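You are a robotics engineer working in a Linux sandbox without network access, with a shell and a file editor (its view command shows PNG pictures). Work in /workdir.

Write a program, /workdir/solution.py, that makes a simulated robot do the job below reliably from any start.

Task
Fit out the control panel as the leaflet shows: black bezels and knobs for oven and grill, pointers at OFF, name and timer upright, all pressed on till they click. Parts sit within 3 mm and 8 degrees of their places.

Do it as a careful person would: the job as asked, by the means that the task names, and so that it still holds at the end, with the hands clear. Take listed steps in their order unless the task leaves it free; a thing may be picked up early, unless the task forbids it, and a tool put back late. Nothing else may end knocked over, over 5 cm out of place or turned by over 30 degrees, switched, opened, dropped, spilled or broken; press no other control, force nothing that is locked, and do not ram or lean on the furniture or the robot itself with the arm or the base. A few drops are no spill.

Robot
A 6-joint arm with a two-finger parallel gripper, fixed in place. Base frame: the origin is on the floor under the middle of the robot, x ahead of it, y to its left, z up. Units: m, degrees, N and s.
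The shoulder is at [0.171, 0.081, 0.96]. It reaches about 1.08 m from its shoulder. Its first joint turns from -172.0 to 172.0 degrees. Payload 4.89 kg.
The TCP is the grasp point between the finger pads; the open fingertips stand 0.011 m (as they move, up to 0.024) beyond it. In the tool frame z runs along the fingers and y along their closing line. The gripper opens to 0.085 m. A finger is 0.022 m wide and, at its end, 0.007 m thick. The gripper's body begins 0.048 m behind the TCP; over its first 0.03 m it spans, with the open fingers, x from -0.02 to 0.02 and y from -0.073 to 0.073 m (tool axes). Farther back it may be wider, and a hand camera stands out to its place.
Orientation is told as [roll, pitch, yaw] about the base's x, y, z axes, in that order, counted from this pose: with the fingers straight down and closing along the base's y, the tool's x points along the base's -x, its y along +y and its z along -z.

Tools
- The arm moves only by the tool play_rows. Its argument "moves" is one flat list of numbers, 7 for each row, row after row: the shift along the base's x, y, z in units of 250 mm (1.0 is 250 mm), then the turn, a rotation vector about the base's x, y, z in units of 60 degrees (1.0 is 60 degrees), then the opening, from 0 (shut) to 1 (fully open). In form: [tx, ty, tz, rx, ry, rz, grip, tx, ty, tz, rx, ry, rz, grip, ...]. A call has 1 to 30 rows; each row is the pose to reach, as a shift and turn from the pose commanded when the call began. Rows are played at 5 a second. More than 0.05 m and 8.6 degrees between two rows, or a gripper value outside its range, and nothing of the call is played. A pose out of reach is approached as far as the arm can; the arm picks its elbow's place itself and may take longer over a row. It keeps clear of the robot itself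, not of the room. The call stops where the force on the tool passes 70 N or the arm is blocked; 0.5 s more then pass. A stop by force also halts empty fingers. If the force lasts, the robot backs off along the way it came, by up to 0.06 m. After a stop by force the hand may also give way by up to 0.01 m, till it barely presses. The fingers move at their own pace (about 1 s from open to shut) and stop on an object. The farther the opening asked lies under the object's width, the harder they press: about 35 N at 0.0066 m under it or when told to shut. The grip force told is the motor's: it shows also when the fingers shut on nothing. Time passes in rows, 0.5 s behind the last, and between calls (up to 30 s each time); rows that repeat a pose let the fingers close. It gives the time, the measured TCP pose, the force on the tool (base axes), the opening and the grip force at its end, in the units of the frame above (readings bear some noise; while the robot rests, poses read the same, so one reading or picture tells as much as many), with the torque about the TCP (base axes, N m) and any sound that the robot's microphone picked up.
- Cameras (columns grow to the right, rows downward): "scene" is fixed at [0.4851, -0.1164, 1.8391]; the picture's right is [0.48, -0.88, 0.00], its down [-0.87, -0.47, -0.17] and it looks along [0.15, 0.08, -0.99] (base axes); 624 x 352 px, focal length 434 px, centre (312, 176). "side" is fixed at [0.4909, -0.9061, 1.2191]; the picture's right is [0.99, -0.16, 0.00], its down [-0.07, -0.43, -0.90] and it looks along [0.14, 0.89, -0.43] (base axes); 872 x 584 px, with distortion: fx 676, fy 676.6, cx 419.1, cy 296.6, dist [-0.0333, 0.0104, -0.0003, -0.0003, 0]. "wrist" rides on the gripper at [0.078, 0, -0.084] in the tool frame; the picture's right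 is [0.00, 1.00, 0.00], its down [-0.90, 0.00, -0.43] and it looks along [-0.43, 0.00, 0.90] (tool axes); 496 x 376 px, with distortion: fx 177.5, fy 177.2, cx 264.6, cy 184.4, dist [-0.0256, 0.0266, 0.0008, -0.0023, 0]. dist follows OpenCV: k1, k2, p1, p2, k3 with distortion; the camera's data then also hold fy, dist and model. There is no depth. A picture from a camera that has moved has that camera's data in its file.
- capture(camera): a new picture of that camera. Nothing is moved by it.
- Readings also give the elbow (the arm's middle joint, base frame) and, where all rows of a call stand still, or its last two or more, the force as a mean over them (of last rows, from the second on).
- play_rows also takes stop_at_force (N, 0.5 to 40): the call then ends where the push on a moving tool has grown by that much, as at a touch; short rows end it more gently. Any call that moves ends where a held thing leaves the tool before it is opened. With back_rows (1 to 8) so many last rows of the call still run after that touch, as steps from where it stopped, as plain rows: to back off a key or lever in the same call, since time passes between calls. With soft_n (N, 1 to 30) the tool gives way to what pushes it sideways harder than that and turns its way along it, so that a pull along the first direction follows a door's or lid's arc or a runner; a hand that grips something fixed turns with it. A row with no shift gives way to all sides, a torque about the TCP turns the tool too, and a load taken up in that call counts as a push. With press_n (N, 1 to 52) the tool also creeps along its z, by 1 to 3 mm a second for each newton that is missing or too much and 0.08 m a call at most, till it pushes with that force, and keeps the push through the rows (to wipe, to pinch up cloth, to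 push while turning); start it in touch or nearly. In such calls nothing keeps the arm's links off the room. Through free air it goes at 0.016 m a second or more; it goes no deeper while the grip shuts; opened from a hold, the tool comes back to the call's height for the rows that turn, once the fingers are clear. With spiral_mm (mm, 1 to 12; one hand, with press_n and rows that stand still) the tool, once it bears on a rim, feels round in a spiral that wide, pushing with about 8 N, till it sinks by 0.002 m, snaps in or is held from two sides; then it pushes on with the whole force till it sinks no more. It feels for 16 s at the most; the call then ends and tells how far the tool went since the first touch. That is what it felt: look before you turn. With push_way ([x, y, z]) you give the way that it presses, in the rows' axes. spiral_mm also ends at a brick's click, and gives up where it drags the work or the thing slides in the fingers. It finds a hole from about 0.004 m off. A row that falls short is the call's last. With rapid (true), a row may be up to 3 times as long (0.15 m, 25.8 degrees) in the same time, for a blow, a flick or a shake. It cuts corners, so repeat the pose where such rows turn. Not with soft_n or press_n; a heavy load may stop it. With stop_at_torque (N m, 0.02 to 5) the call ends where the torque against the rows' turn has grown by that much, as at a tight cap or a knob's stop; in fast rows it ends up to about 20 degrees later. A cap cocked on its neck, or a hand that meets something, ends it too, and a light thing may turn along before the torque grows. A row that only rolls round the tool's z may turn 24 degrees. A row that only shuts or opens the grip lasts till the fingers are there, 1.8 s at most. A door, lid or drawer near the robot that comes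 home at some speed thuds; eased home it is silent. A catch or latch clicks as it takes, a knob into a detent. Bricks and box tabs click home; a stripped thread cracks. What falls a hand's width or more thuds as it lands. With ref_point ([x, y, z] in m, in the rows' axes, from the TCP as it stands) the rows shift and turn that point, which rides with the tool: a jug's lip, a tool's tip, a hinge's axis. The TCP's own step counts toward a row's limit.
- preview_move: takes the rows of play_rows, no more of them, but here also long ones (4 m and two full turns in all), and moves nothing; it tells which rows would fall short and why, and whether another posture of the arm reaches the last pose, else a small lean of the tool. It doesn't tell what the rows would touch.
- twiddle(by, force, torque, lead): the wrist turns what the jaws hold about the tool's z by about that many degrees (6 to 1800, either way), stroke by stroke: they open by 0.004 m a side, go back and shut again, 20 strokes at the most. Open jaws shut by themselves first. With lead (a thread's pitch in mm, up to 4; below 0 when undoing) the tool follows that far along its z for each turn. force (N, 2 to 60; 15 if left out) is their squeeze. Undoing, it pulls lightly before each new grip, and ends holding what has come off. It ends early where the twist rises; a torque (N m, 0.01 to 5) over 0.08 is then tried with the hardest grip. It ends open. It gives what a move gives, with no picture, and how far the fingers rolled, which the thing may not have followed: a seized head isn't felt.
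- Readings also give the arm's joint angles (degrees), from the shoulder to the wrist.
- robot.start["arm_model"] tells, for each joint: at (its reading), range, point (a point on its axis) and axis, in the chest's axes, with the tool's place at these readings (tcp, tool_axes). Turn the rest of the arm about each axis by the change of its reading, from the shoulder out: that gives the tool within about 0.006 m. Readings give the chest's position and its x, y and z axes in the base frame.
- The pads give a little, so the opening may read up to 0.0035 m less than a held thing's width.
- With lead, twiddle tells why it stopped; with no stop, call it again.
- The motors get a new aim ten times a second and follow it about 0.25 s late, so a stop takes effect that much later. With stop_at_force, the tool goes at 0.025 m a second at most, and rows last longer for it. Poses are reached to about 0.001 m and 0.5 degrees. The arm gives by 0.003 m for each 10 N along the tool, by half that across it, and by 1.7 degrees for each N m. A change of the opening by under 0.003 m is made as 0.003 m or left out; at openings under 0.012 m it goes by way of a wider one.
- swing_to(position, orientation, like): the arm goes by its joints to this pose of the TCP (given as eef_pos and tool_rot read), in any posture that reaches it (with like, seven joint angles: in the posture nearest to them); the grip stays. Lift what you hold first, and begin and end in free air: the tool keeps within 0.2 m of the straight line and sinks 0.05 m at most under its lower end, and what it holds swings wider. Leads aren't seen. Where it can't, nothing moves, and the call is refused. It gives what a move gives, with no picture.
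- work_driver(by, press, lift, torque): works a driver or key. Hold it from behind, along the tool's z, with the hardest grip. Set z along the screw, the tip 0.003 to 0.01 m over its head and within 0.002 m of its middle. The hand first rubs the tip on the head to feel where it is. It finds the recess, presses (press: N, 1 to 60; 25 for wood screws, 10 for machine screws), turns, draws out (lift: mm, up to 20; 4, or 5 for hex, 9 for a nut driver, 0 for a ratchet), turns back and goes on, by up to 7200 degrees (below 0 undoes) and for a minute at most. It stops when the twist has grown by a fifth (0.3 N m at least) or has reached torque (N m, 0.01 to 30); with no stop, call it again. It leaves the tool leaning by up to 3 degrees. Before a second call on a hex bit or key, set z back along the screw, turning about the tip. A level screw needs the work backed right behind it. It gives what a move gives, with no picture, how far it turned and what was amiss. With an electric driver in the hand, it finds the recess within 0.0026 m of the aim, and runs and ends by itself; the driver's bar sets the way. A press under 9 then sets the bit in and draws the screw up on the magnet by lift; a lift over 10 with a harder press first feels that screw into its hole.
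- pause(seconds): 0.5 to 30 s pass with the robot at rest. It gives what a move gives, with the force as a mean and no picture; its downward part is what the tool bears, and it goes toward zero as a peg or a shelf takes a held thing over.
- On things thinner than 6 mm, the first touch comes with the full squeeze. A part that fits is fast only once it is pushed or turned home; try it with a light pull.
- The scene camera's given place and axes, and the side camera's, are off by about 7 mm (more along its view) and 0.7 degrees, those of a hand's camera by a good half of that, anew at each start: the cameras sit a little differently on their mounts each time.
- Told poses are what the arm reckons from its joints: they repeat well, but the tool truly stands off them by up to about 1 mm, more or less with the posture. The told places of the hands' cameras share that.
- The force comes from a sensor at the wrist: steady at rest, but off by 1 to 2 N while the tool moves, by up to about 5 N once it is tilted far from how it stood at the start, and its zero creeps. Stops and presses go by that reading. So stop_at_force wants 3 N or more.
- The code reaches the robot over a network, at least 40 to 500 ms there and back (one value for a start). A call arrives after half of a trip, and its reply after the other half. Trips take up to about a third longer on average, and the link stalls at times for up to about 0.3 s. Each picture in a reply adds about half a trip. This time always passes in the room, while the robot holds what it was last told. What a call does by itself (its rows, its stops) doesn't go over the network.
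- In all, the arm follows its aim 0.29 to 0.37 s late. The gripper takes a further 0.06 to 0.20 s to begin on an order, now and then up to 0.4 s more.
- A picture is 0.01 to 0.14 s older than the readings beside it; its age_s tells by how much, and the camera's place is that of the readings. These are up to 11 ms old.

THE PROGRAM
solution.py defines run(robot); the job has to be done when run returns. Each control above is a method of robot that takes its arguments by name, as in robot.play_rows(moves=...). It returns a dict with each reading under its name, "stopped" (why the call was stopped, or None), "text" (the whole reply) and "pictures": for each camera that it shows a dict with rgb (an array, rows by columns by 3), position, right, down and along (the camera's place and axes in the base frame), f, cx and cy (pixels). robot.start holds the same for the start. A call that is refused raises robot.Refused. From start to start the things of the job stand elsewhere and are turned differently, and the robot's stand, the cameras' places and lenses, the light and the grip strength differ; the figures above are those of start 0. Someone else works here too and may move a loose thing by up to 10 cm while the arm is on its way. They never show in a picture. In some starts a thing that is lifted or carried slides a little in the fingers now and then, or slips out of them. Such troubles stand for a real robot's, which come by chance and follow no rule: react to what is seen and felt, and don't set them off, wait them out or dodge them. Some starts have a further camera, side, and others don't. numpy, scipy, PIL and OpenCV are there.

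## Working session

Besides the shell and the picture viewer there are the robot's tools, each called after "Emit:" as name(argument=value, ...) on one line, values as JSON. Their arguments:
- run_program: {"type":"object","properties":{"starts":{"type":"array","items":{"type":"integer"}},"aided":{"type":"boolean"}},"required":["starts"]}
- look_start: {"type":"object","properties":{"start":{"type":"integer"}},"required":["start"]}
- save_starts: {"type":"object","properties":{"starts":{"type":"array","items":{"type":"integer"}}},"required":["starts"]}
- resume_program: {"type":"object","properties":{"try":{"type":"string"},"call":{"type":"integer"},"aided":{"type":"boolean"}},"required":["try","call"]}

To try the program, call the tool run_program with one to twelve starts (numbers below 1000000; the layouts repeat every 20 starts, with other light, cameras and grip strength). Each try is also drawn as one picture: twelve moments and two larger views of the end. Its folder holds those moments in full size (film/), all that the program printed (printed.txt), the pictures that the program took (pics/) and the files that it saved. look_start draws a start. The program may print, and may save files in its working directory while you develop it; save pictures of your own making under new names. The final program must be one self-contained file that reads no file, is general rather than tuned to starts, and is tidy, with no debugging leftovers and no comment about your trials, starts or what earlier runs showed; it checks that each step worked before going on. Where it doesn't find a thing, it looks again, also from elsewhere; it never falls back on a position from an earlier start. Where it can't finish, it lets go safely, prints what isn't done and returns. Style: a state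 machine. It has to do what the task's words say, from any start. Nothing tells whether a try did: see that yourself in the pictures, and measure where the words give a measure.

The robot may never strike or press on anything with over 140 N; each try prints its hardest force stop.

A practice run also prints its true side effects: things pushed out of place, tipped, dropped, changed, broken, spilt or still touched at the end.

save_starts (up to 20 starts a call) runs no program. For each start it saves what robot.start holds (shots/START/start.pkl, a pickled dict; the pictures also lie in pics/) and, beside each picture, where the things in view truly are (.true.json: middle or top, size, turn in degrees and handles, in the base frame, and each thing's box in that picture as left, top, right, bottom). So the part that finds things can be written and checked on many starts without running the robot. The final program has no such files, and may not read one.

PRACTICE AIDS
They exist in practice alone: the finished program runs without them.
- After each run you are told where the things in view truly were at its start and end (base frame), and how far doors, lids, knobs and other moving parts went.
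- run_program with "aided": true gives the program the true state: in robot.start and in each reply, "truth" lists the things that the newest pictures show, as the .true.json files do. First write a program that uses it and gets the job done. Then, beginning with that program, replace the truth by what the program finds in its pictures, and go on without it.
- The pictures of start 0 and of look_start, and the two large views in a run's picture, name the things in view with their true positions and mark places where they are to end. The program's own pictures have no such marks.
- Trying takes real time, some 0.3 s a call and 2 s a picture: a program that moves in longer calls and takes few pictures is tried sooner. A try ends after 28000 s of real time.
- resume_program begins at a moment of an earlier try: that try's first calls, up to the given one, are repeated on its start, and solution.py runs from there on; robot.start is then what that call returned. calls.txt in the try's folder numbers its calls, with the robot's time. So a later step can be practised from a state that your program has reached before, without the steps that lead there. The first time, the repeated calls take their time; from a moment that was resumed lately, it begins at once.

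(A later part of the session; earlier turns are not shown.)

```bash
cd /workdir/runs/009_start44; ls | head -20; grep -n "" log.txt | sed -n '34,200p' | grep -v found | cut -c1-230
```

```text
bench.pkl
calls.txt
d001_look_button.png
d002_hand_button.png
d003_look_timer.png
d004_hand_timer.png
d005_look_red_lamp.png
d006_look_red_lamp.png
d007_hand_red_lamp.png
d008_look_red_lamp.png
d009_hand_red_lamp.png
d010_look_orange_lamp.png
d011_hand_orange_lamp.png
d012_look_name_plate.png
d013_hand_name_plate.png
d014_look_black_bezel.png
d015_hand_black_bezel.png
d016_look_black_bezel.png
d017_hand_black_bezel.png
d018_look_brass_bezel.png
34:64s cpu31 CHOOSE 
55:64s cpu35 LOOK button at 105 mm along the panel
56:    call 9  err (-0.25 -0.06 0.24) 0.55 F (-0.20 0.50 0.40) w 33.8 
57:    call 5  err (-0.16 -0.02 -0.20) 0.33 F (-0.70 0.00 0.40) w 33.8 
58:    call 4  err (-0.17 -0.54 -0.08) 0.32 F (-0.10 0.50 0.60) w 33.8 
59:    still red lamp 0.70 0.39 0.97
60:    still button 0.73 0.51 2.9
61:    part button (706.6 162.6 764.0) tilt 0.00 yaw -1.6 0.78 0.53 True True d001_look_button.png
62:101s cpu42 GRASP button at 105 mm along the panel pinch0 cost0.8 lean0>0 open34 rise0.0
63:    call 1  err (0.94 0.40 0.12) 0.22 F (-1.1 0.30 0.70) w 33.8 
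64:    call 9 {'stop_at_force': 7} err (-0.56 0.30 -0.38) 0.22 F (0.00 -0.20 0.60) w 33.8 
65:    call 1  err (0.00 0.00 0.00) 0.50 F (-0.20 0.00 1.0) w 21.6 
66:113s cpu43 CARRY button at 105 mm along the panel
67:    call 4 {'stop_at_force': 15} err (-0.10 0.10 0.10) 0.00 F (-0.80 0.20 0.30) w 21.6 
68:    call 10  err (0.34 -0.27 0.42) 0.23 F (-0.20 0.60 0.80) w 21.6 
69:    hand button shift (3.0 -0.00 -2.3) turn (-0.00 3.3 -0.00) -0.07 0.43 d002_hand_button.png
70:    local panel 3 (1.6 0.56 0.00) -1.1
71:118s cpu43 INSERT button at 105 mm along the panel
72:    call 8 {'stop_at_force': 5} err (0.24 -0.07 9.8) 0.23 F (-0.70 -0.20 1.1) w 21.6 stopped in row 6: the force on the tool changed by as much as was asked; the commanded pose now lies on the row's line, as far along as the to
73:    call 6 {'press_n': 10, 'spiral_mm': 5} err (-2.4 0.00 -8.0) 0.14 F (-0.80 0.10 2.8) w 21.6 stopped in row 6: it sank and bears again, or is held from two sides; the commanded pose is now the measured one
74:    time_s: 125.0 | eef_pos: [0.787, -0.141, 0.8022] | tool_rot: [0.1, 0.1, 91.2] | force: [-0.8, 0.1, 2.8] | mean force: [-1.55, 0.05, 7.42] | ft_torque: [-0.04, -0.06, 0.0] | gripper_width: 0.0216 | finger_force: 30.3 | joint
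75:    inserted (-2.2 -0.07 1.8)
76:    call 1  err (0.10 -0.20 -0.70) 0.00 F (-0.30 0.20 -0.10) w 33.5 
77:    call 1  err (0.05 0.40 0.40) 0.00 F (-0.70 0.00 0.10) w 33.5 
78:127s cpu43 PRESS button at 105 mm along the panel
79:    call 13  err (-0.06 -0.02 -0.82) 0.13 F (-0.20 0.50 -0.30) w 0.00 
80:    call 7 {'stop_at_force': 4} err (0.34 -0.32 4.5) 0.10 F (-0.80 0.20 1.8) w 0.00 stopped in row 7: the force on the tool changed by as much as was asked; the commanded pose now lies on the row's line, as far along as the too
81:    call 6 {'press_n': 30} err (0.00 0.10 -1.4) 0.14 F (-8.0 2.7 30.9) w 0.00  heard: snap
82:    pressed 30 (0.34 -0.22 -0.92) 1
83:    call 1  err (-0.10 -0.10 -14.9) 0.14 F (-0.10 -0.50 -0.20) w 0.00 
84:136s cpu43 CHOOSE button at 105 mm along the panel
85:136s cpu44 LOOK timer at 105 mm along the panel
86:    call 13  err (0.18 0.17 0.50) 0.20 F (-0.40 0.00 -0.20) w 42.1 
87:    call 5  err (-0.42 -0.14 -0.20) 0.41 F (-0.40 0.00 0.80) w 42.1 
88:    call 4  err (-0.42 -0.03 0.11) 0.14 F (-0.70 0.20 0.40) w 42.1 
89:    still timer frame 0.79 0.71 0.93
90:    still brass knob 0.86 0.58 1.5
91:    still timer 0.60 0.58 1.8
92:    part timer (674.2 -283.2 763.0) tilt 0.00 yaw -89.9 0.60 0.60 True True d003_look_timer.png
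93:144s cpu47 GRASP timer at 105 mm along the panel pinch0 cost0.8 lean0>0 open42 rise0.0
94:    call 1  err (-0.17 -0.05 0.11) 0.21 F (-0.70 0.00 0.60) w 42.1 
95:    call 9 {'stop_at_force': 7} err (1.3 -0.05 -0.09) 0.21 F (-0.80 0.60 0.70) w 42.1 
96:    call 1  err (0.00 0.00 0.20) 0.00 F (-0.40 0.60 0.90) w 29.9 
97:153s cpu48 CARRY timer at 105 mm along the panel
98:    call 4 {'stop_at_force': 15} err (-0.50 0.00 0.10) 0.00 F (0.00 -0.10 0.30) w 29.9 
99:    call 8  err (-0.04 0.39 -0.18) 0.33 F (-0.40 0.40 0.30) w 29.9 
100:    hand timer shift (-2.2 0.00 2.9) turn (-0.00 -2.9 -0.00) 0.23 0.48 d004_hand_timer.png
101:    local panel 2 (-0.20 -0.51 0.00) -0.05
102:157s cpu48 INSERT timer at 105 mm along the panel
103:    call 8 {'stop_at_force': 5} err (-1.0 0.19 9.6) 0.30 F (-1.9 0.30 -0.70) w 29.9 stopped in row 6: the force on the tool changed by as much as was asked; the commanded pose now lies on the row's line, as far along as the to
104:    call 6 {'press_n': 10, 'spiral_mm': 5} err (0.00 -0.20 -7.6) 0.22 F (-0.70 -0.80 1.3) w 29.9 stopped in row 6: it sank and bears again, or is held from two sides; the commanded pose is now the measured one
105:    time_s: 161.7 | eef_pos: [0.8521, -0.1391, 0.8011] | tool_rot: [0.0, 0.1, -88.8] | force: [-0.7, -0.8, 1.3] | mean force: [-3.4, 0.29, 6.11] | ft_torque: [0.09, -0.01, 0.0] | gripper_width: 0.0299 | finger_force: 30.2 | jo
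106:    inserted (-1.0 -0.01 2.0)
107:    call 1  err (0.00 0.00 0.00) 0.00 F (-0.10 -0.40 0.70) w 42.1 
108:    call 1  err (-0.20 0.20 -0.10) 0.00 F (-0.70 -0.40 0.50) w 42.1 
109:164s cpu48 PRESS timer at 105 mm along the panel
110:    call 13  err (0.56 -0.16 0.08) 0.16 F (-0.50 -0.40 0.90) w 0.00 
111:    call 8 {'stop_at_force': 4} err (-0.74 0.04 3.1) 0.23 F (-0.70 -0.10 1.8) w 0.00 stopped in row 8: the force on the tool changed by as much as was asked; the commanded pose now lies on the row's line, as far along as the t
112:    call 6 {'press_n': 30} err (0.50 -0.10 -0.10) 0.14 F (-8.9 2.9 30.9) w 0.00 
113:    pressed 30 (-0.24 -0.06 -1.0) 0
114:    call 6 {'press_n': 45} err (0.00 0.10 -0.10) 0.10 F (-12.7 3.8 44.0) w 0.00 
115:    pressed 45 (-0.24 0.04 -1.1) 0
116:    call 1  err (0.30 -0.40 -23.8) 0.46 F (-0.20 -0.30 -0.20) w 0.00 
117:175s cpu48 SEARCH timer at 105 mm along the panel
118:    call 9  err (0.03 -0.27 0.20) 0.46 F (-0.70 0.20 0.80) w 85.3 
119:    call 4  err (-0.18 0.35 -0.05) 0.31 F (-0.40 0.40 0.50) w 85.3 
120:    call 4  err (-0.02 0.91 0.14) 0.19 F (0.00 0.20 0.60) w 85.3 
121:    call 5  err (-0.44 -1.1 0.70) 0.22 F (0.00 -0.50 0.60) w 85.3 
122:    call 4  err (0.56 0.04 -0.30) 0.14 F (-0.20 0.50 0.80) w 85.3 
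123:    call 4  err (0.26 0.34 -0.40) 0.14 F (-1.0 0.90 0.20) w 85.3 
124:186s cpu55 CHOOSE timer at 105 mm along the panel
125:186s cpu55 SURVEY timer at 105 mm along the panel
126:    call 13  err (-0.46 0.27 0.30) 0.39 F (-0.60 0.40 1.2) w 85.3 
127:    call 4  err (-0.48 -0.37 0.00) 0.42 F (-0.40 0.60 0.40) w 85.3 
128:    call 4  err (0.50 -0.01 -0.50) 0.35 F (-0.30 0.80 0.30) w 85.3 
129:    call 4  err (-0.32 -0.14 0.00) 0.32 F (-0.40 0.50 0.60) w 85.3 
130:    call 4  err (-0.24 0.02 0.30) 0.36 F (-0.50 0.20 0.80) w 85.3 
131:    call 9  err (0.53 0.21 0.30) 0.23 F (-0.30 0.10 0.40) w 85.3 
132:    call 4  err (0.11 0.01 -0.20) 0.48 F (-0.20 -0.60 0.70) w 85.3 
133:    call 4  err (-0.31 0.31 0.20) 0.51 F (-0.60 -0.30 0.70) w 85.3 
134:    call 4  err (0.17 0.00 0.10) 0.24 F (-0.90 -0.60 0.80) w 85.3 
135:    call 4  err (-0.05 -0.40 0.20) 0.23 F (-0.90 -0.20 1.2) w 85.3 
136:    call 4  err (-0.47 0.10 -0.20) 0.34 F (-0.20 -0.10 0.50) w 85.3 
137:    call 4  err (0.31 0.09 -0.20) 0.20 F (0.00 -0.30 0.90) w 85.3 
138:    call 4  err (0.09 0.19 0.00) 0.16 F (-0.40 -0.50 0.80) w 85.3 
139:    call 4  err (-0.13 0.08 -0.10) 0.28 F (-0.20 0.00 0.60) w 85.3 
140:    call 4  err (-0.34 0.08 -0.10) 0.13 F (-0.20 -0.30 0.20) w 85.3 
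141:    call 24  err (0.32 -0.52 0.30) 0.45 F (-1.2 0.10 0.80) w 85.3 
142:    call 4  err (0.44 0.19 0.30) 0.20 F (-0.20 -0.10 -0.30) w 85.3 
143:    call 4  err (-0.24 0.09 -0.50) 0.23 F (-0.60 0.30 0.50) w 85.3 
144:    call 4  err (0.27 -0.61 0.50) 0.26 F (-0.30 -0.10 0.30) w 85.3 
145:    call 4  err (-0.91 0.50 0.10) 0.24 F (-0.40 0.20 0.70) w 85.3 
146:    call 4  err (0.11 -0.20 -0.30) 0.33 F (-0.20 0.60 0.80) w 85.3 
147:    call 4  err (-0.27 -0.10 -0.10) 0.16 F (0.10 0.50 0.20) w 85.3 
148:    call 4  err (0.75 -0.09 -0.30) 0.24 F (-0.20 0.70 0.50) w 85.3 
149:    call 4  err (0.07 0.51 0.20) 0.52 F (-0.20 0.10 0.10) w 85.3 
150:    call 4  err (-0.01 -0.39 0.10) 0.45 F (-0.80 0.20 0.80) w 85.3 
151:    call 7  err (-0.59 -0.74 0.00) 0.33 F (-1.0 -0.10 0.50) w 85.3 
152:    call 4  err (0.43 0.29 -0.40) 0.10 F (0.30 0.00 1.2) w 85.3 
153:    call 4  err (0.05 0.53 0.70) 0.10 F (-0.70 -0.20 0.70) w 85.3 
154:    call 4  err (0.17 0.27 -0.40) 0.41 F (0.50 -0.10 1.2) w 85.3 
155:    call 4  err (-0.31 0.31 -0.20) 0.24 F (-0.30 0.10 0.60) w 85.3 
156:256s cpu76 CHOOSE timer at 105 mm along the panel
174:256s cpu76 SURVEY timer at 105 mm along the panel
175:    call 24  err (-0.01 0.15 0.50) 0.32 F (-0.30 -0.20 0.30) w 85.3 
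176:    call 4  err (0.31 -1.1 0.20) 0.19 F (0.30 -0.10 0.30) w 85.3 
177:    call 4  err (0.24 0.27 -0.50) 0.19 F (0.10 -0.50 0.80) w 85.3 
178:    call 4  err (-0.44 0.24 0.20) 0.37 F (0.30 0.10 0.30) w 85.3 
179:    call 4  err (0.28 -0.20 0.00) 0.29 F (0.00 0.20 0.40) w 85.3 
180:    call 9  err (-0.57 0.41 0.40) 0.27 F (-0.60 0.20 0.30) w 85.3 
181:    call 4  err (0.18 -0.09 -1.2) 0.41 F (-0.90 -0.10 0.80) w 85.3 
182:    call 4  err (0.03 0.41 0.60) 0.44 F (-1.0 0.00 0.30) w 85.3 
183:    call 4  err (-0.33 -0.20 0.50) 0.47 F (-0.60 -0.10 0.60) w 85.3 
184:    call 4  err (0.42 -0.30 -0.50) 0.34 F (0.00 -0.80 0.50) w 85.3 
185:    call 4  err (0.36 0.39 0.40) 0.34 F (-0.60 -0.20 0.70) w 85.3 
186:    call 4  err (-0.09 -0.11 -0.60) 0.47 F (-0.30 -0.50 -0.20) w 85.3 
187:    call 4  err (-0.54 -0.02 0.20) 0.26 F (-0.20 -0.30 0.80) w 85.3 
188:    call 4  err (-0.30 -0.32 -0.20) 0.29 F (0.30 -0.70 0.30) w 85.3 
189:    call 4  err (0.35 0.07 0.00) 0.28 F (-0.60 -0.50 0.60) w 85.3 
190:    call 24  err (-0.12 -0.58 0.20) 0.39 F (-1.0 0.20 0.50) w 85.3 
191:    call 4  err (0.44 0.12 0.00) 0.21 F (-0.40 0.60 0.10) w 85.3 
192:    call 4  err (0.39 0.53 0.10) 0.44 F (-0.90 0.30 0.10) w 85.3 
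193:    call 4  err (-0.45 -0.17 -0.30) 0.47 F (-0.40 0.10 0.50) w 85.3 
194:    call 4  err (0.20 0.24 0.50) 0.11 F (-0.40 0.10 0.60) w 85.3 
195:    call 4  err (-0.05 -0.56 -0.30) 0.06 F (-0.40 0.00 1.1) w 85.3 
196:    call 4  err (-0.39 0.34 -0.20) 0.06 F (-0.10 0.30 0.60) w 85.3 
197:    call 4  err (0.36 0.55 0.10) 0.06 F (0.10 -0.10 0.60) w 85.3 
198:    call 4  err (0.11 -0.45 -0.20) 0.06 F (-0.50 -0.30 0.20) w 85.3 
199:    call 4  err (-0.23 -0.04 -0.20) 0.06 F (-1.0 0.10 0.40) w 85.3 
200:    call 7  err (-0.39 0.74 0.40) 0.06 F (0.00 -0.40 0.30) w 85.3 
```

View /workdir/runs/009_start44/film.png

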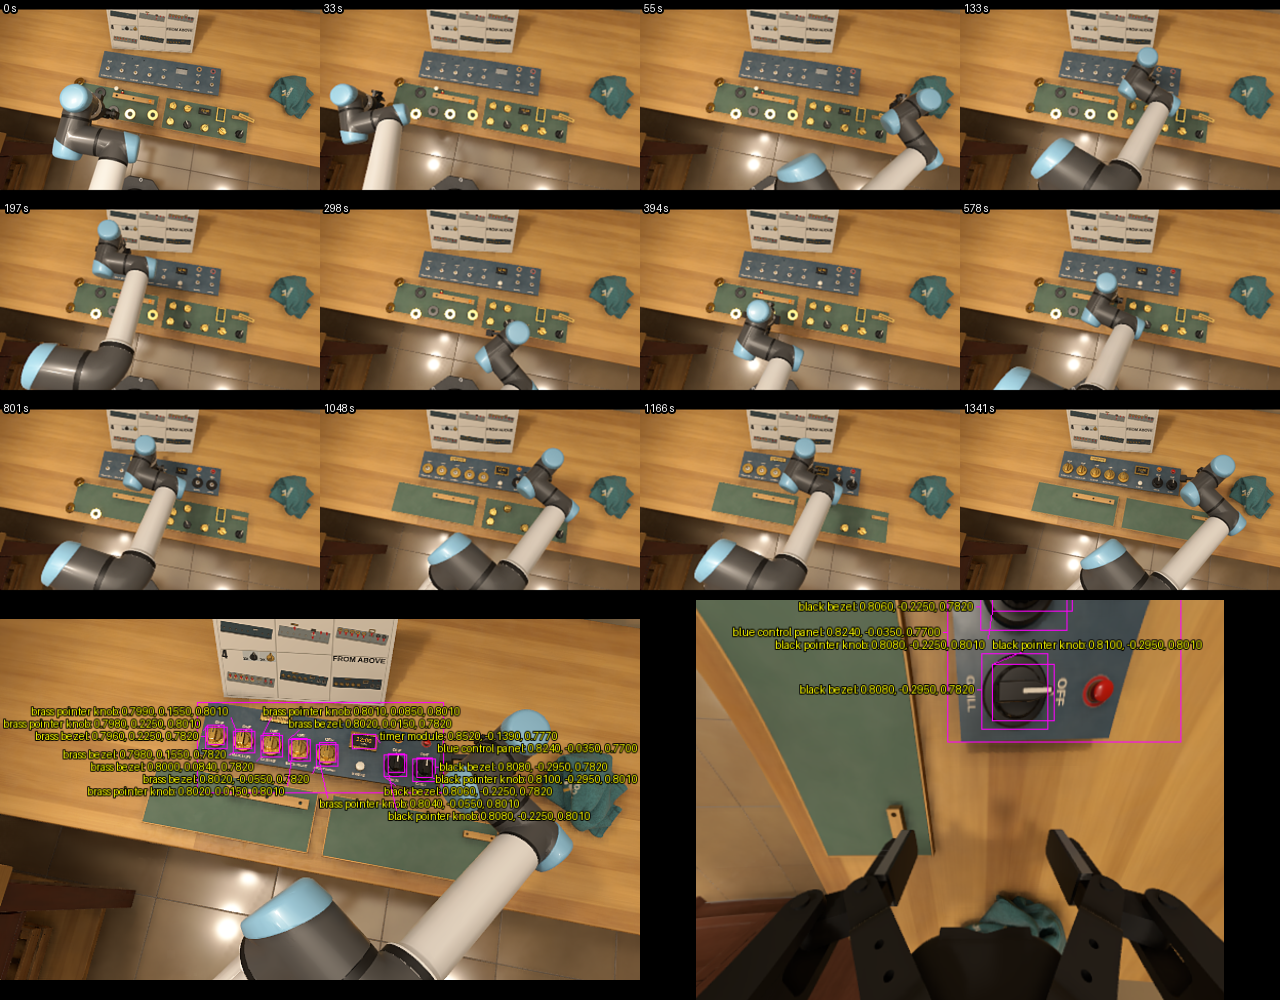

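```bash
cd /workdir; wc -l src/*; cat build.sh; cat src/00_head* src/10_arm*
```

```text
   77 src/00_head.py
  128 src/10_arm.py
   85 src/20_view.py
   96 src/30_panel.py
  137 src/40_shapes.py
  118 src/42_parts.py
   72 src/45_fixtures.py
   65 src/47_colours.py
  147 src/50_closeup.py
  191 src/55_search.py
  231 src/60_grasps.py
  106 src/70_bench.py
  243 src/80_job.py
 1696 total
cd /workdir
if [ "$1" = final ]; then cat src/[0-9]*.py | grep -v '# DEV$' > solution.py; else cat src/[0-9]*.py dev_hooks.py > solution.py; fi
python3 -c "import ast;ast.parse(open('/workdir/solution.py').read())"; wc -l solution.py
"""Fit out a cooker's control panel: button, timer, lamps and name, then bezels and frame, then knobs.

The hand camera is calibrated on the panel's print, every part is located in 6 degrees of freedom
by fitting its model to several pictures, and a planner picks collision-free grasps, setting a part
down in between where it has to be turned over.  Lengths are in metres, angles in degrees unless named.
"""
import math
from dataclasses import dataclass, replace
from enum import Enum
from functools import cache, cached_property

import cv2
import numpy as np
from scipy.optimize import least_squares
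from scipy.spatial import ConvexHull
from scipy.spatial.transform import Rotation

cv2.setNumThreads(1)

MM = 0.001
UP = np.array([0.0, 0.0, 1.0])
TABLE_TOP, TRAY_TOP, PANEL_TOP = 0.740, 0.752, 0.778


# ---------------------------------------------------------------- poses (4 x 4 matrices)

def turn(axis, degrees):
    return Rotation.from_rotvec(unit(np.asarray(axis, float)) * math.radians(degrees)).as_matrix()


def pose_of(position=(0, 0, 0), rotation=np.eye(3)):
    position, rotation = np.asarray(position, float), np.asarray(rotation, float)
    pose = np.zeros(np.broadcast_shapes(position.shape[:-1], rotation.shape[:-2]) + (4, 4))
    pose[..., :3, :3], pose[..., :3, 3], pose[..., 3, 3] = rotation, position, 1
    return pose


def flat_pose(x, y, z, yaw):
    return pose_of((x, y, z), turn(UP, yaw))


def shifted(pose, by):
    pose = pose.copy()
    pose[..., :3, 3] += by
    return pose


def inverse(pose):
    back = np.swapaxes(pose[..., :3, :3], -1, -2)
    return pose_of(-(back @ pose[..., :3, 3:])[..., 0], back)


def apply(pose, points):
    """Points (n x 3) moved by one pose, or by each of a stack of poses."""
    points = np.asarray(points, float)
    if pose.ndim == 2:
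        return points @ pose[:3, :3].T + pose[:3, 3]
    return points @ np.swapaxes(pose[:, :3, :3], 1, 2) + pose[:, None, :3, 3]


def unit(vectors):
    return vectors / np.maximum(np.linalg.norm(vectors, axis=-1, keepdims=True), 1e-12)


def angle_between(a, b):
    return math.degrees(math.acos(float(np.clip(unit(a) @ unit(b), -1, 1))))


def yaw_of(pose):
    return math.degrees(math.atan2(pose[1, 0], pose[0, 0]))


def gap(a, b):
    """Distance and angle between two poses."""
    angle = Rotation.from_matrix(a[:3, :3].T @ b[:3, :3]).magnitude()
    return float(np.linalg.norm(a[:3, 3] - b[:3, 3])), math.degrees(angle)


# ---------------------------------------------------------------- arm and hand

TOOL_DOWN = np.diag([-1.0, 1.0, -1.0])
SHOULDER = np.array([0.06, 0.0, 0.96])
UPPER_ARM, FOREARM, SIDE_OFFSET, WRIST_LINK, TOOL_LENGTH = 0.425, 0.392, 0.134, 0.100, 0.242
FULL_OPENING, PAD_HALF_WIDTH, PAD_LENGTH, PAD_THICKNESS = 0.085, 0.011, 0.0375, 0.0075
CAMERA_IN_TOOL = np.array([0.078, 0.0, -0.084])


def fingertip(opening):
    """How far the fingertips stand beyond the TCP."""
    return np.sqrt(0.0575 ** 2 - (opening / 2 - 0.0057) ** 2) - 0.033


def hand_solids(opening):
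    """Corner points of the convex pieces of the hand, in the tool frame; the two pads come first."""
    y, z = opening / 2, float(fingertip(opening))
    swing = math.atan2(y - 0.0057, z + 0.033) - 0.70
    ky = 0.0306 + 0.0315 * math.cos(swing) + 0.0038 * math.sin(swing)
    kz = -0.0835 - 0.0315 * math.sin(swing) - 0.0038 * math.cos(swing)
    outlines = [
        (PAD_HALF_WIDTH, [(y, z), (y + PAD_THICKNESS, z), (y + PAD_THICKNESS, z - PAD_LENGTH), (y, z - PAD_LENGTH)]),
        (0.008, [(y + 0.0075, z - 0.006), (y + 0.013, z - 0.007), (y + 0.015, z - 0.036), (y + 0.0075, z - 0.038)]),
        (0.0195, [(y + 0.001, z - 0.041), (y + 0.006, z - 0.038), (y + 0.014, z - 0.041), (y + 0.014, z - 0.049),
                  (0.019, -0.081), (0.007, -0.081), (0.007, -0.074)]),
        (0.0145, [(y + 0.008, z - 0.038), (y + 0.030, z - 0.045), (y + 0.032, z - 0.052), (ky + 0.007, kz + 0.002),
                  (ky, kz - 0.007), (ky - 0.012, kz), (y + 0.012, z - 0.052)])]
    solids = [np.array([(sx * half, side * a, b) for sx in (-1, 1) for a, b in outline])
              for half, outline in outlines for side in (-1, 1)]
    palm = [(0.020, -0.047), (0.043, -0.080), (0.037, -0.095)]
    return solids + [np.array([(sx * 0.012, side * a, b) for sx in (-1, 1) for side in (-1, 1) for a, b in palm])]


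def posture(tool):
    """Inverse kinematics of one or many tool poses: the wrist's angles (radians), elbow bend, wrist points."""
    along, across = tool[..., :3, 2], tool[..., :3, 0]
    wrist = tool[..., :3, 3] - TOOL_LENGTH * along - SHOULDER
    radius = np.maximum(np.hypot(wrist[..., 0], wrist[..., 1]), SIDE_OFFSET)
    heading = np.arctan2(wrist[..., 1], wrist[..., 0]) - np.arcsin(SIDE_OFFSET / radius)
    ahead = np.stack([np.cos(heading), np.sin(heading), 0 * heading], -1)
    left = np.cross(UP, ahead)
    pitch = np.arctan2(-(along * ahead).sum(-1), -along[..., 2])
    link = ahead * np.cos(pitch)[..., None] - UP * np.sin(pitch)[..., None]
    roll = np.arctan2((np.cross(across, link) * along).sum(-1), -(across * link).sum(-1))
    forearm_end = wrist - WRIST_LINK * link - SIDE_OFFSET * left
    bend = ((forearm_end ** 2).sum(-1) - UPPER_ARM ** 2 - FOREARM ** 2) / (2 * UPPER_ARM * FOREARM)
    angles = np.stack([heading, pitch, np.arcsin(np.clip((along * left).sum(-1), -1, 1)), roll], -1)
    joints = np.stack([wrist, forearm_end + SIDE_OFFSET * left, forearm_end], -2) + SHOULDER
    return angles, np.degrees(np.arccos(np.clip(bend, -1, 1))), joints


def orientation(angles):
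    """The tool's rotation for the wrist angles that posture() gives."""
    return Rotation.from_euler("ZYX", angles[..., :3]).as_matrix() @ TOOL_DOWN @ \
        Rotation.from_rotvec(angles[..., 3:] * UP).as_matrix()


def reachable(tool, least_bend=18):
    angles, bend, _ = posture(tool)
    return (bend > least_bend) & (bend < 145) & (np.abs(angles[..., 3]) < math.radians(168))


def leaning_pose(point, offset, yaw, least_bend=28):
    """The tool pose that has its point `offset` at `point`, leaning outward no more than the reach asks."""
    sideways = np.cross(np.asarray(point) - SHOULDER, UP)
    for lean in range(0, 50, 2):
        rotation = turn(sideways, lean) @ turn(UP, yaw) @ TOOL_DOWN
        tool = pose_of(point - rotation @ offset, rotation)
        if reachable(tool, least_bend):
            return tool
    return None


def straight_path(start, goal, step):
    """Poses along a straight line, the wrist turning the way that keeps it within its range."""
    first, last = posture(start)[0], posture(goal)[0]
    count = max(1, math.ceil(gap(start, goal)[0] / step))
    while True:
        share = np.linspace(0, 1, count + 1)[:, None]
        poses = pose_of(start[:3, 3] + share * (goal[:3, 3] - start[:3, 3]), orientation(first + share * (last - first)))
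        if max(gap(a, b)[1] for a, b in zip(poses, poses[1:])) < 8:
            return list(poses[1:])
        count += 1


class Arm:
    """Moves the tool to absolute poses and keeps the newest readings."""

    def __init__(self, robot):
        self.robot, self.grip, self.clicks = robot, FULL_OPENING, 0
        self.read(robot.start)

    def read(self, reply):
        rotation = Rotation.from_euler("xyz", reply["tool_rot"], degrees=True).as_matrix() @ TOOL_DOWN
        self.tool, self.opening = pose_of(reply["eef_pos"], rotation), reply["gripper_width"]
        self.clicks += sum(line.startswith("heard") and ("snap" in line or "click" in line)
                           for line in reply["text"].splitlines())

    def play(self, poses, **options):
        """One call of play_rows through these poses; True if it ran to its end."""
        moves = []
        for pose in poses:
            twist = Rotation.from_matrix(pose[:3, :3] @ self.tool[:3, :3].T).as_rotvec(degrees=True)
            moves += [*((pose[:3, 3] - self.tool[:3, 3]) / 0.25), *(twist / 60), self.grip / FULL_OPENING]
        reply = self.robot.play_rows(moves=[float(value) for value in moves], **options)
        self.read(reply)
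        dev_call(self, poses, options, reply)  # DEV
        return not reply["stopped"]

    def move(self, *goals, step=0.044, **options):
        """Go straight from pose to pose; False if something stopped the move."""
        poses = [self.tool]
        for goal in goals:
            if goal is goals[-1] or gap(poses[-1], goal) > (2 * MM, 0):
                poses += straight_path(poses[-1], goal, step)
        return all(self.play(poses[first:first + 30], **options) for first in range(1, len(poses), 30))

    def feel_to(self, goal, force, step=5 * MM):
        """Go slowly toward a pose; False if a touch ended the move."""
        return self.move(goal, step=step, stop_at_force=force)

    def push_down(self, force, **options):
        self.play([self.tool] * 6, press_n=force, push_way=[0, 0, -1], **options)

    def move_fingers(self, opening):
        self.grip = opening
        self.play([self.tool])
```

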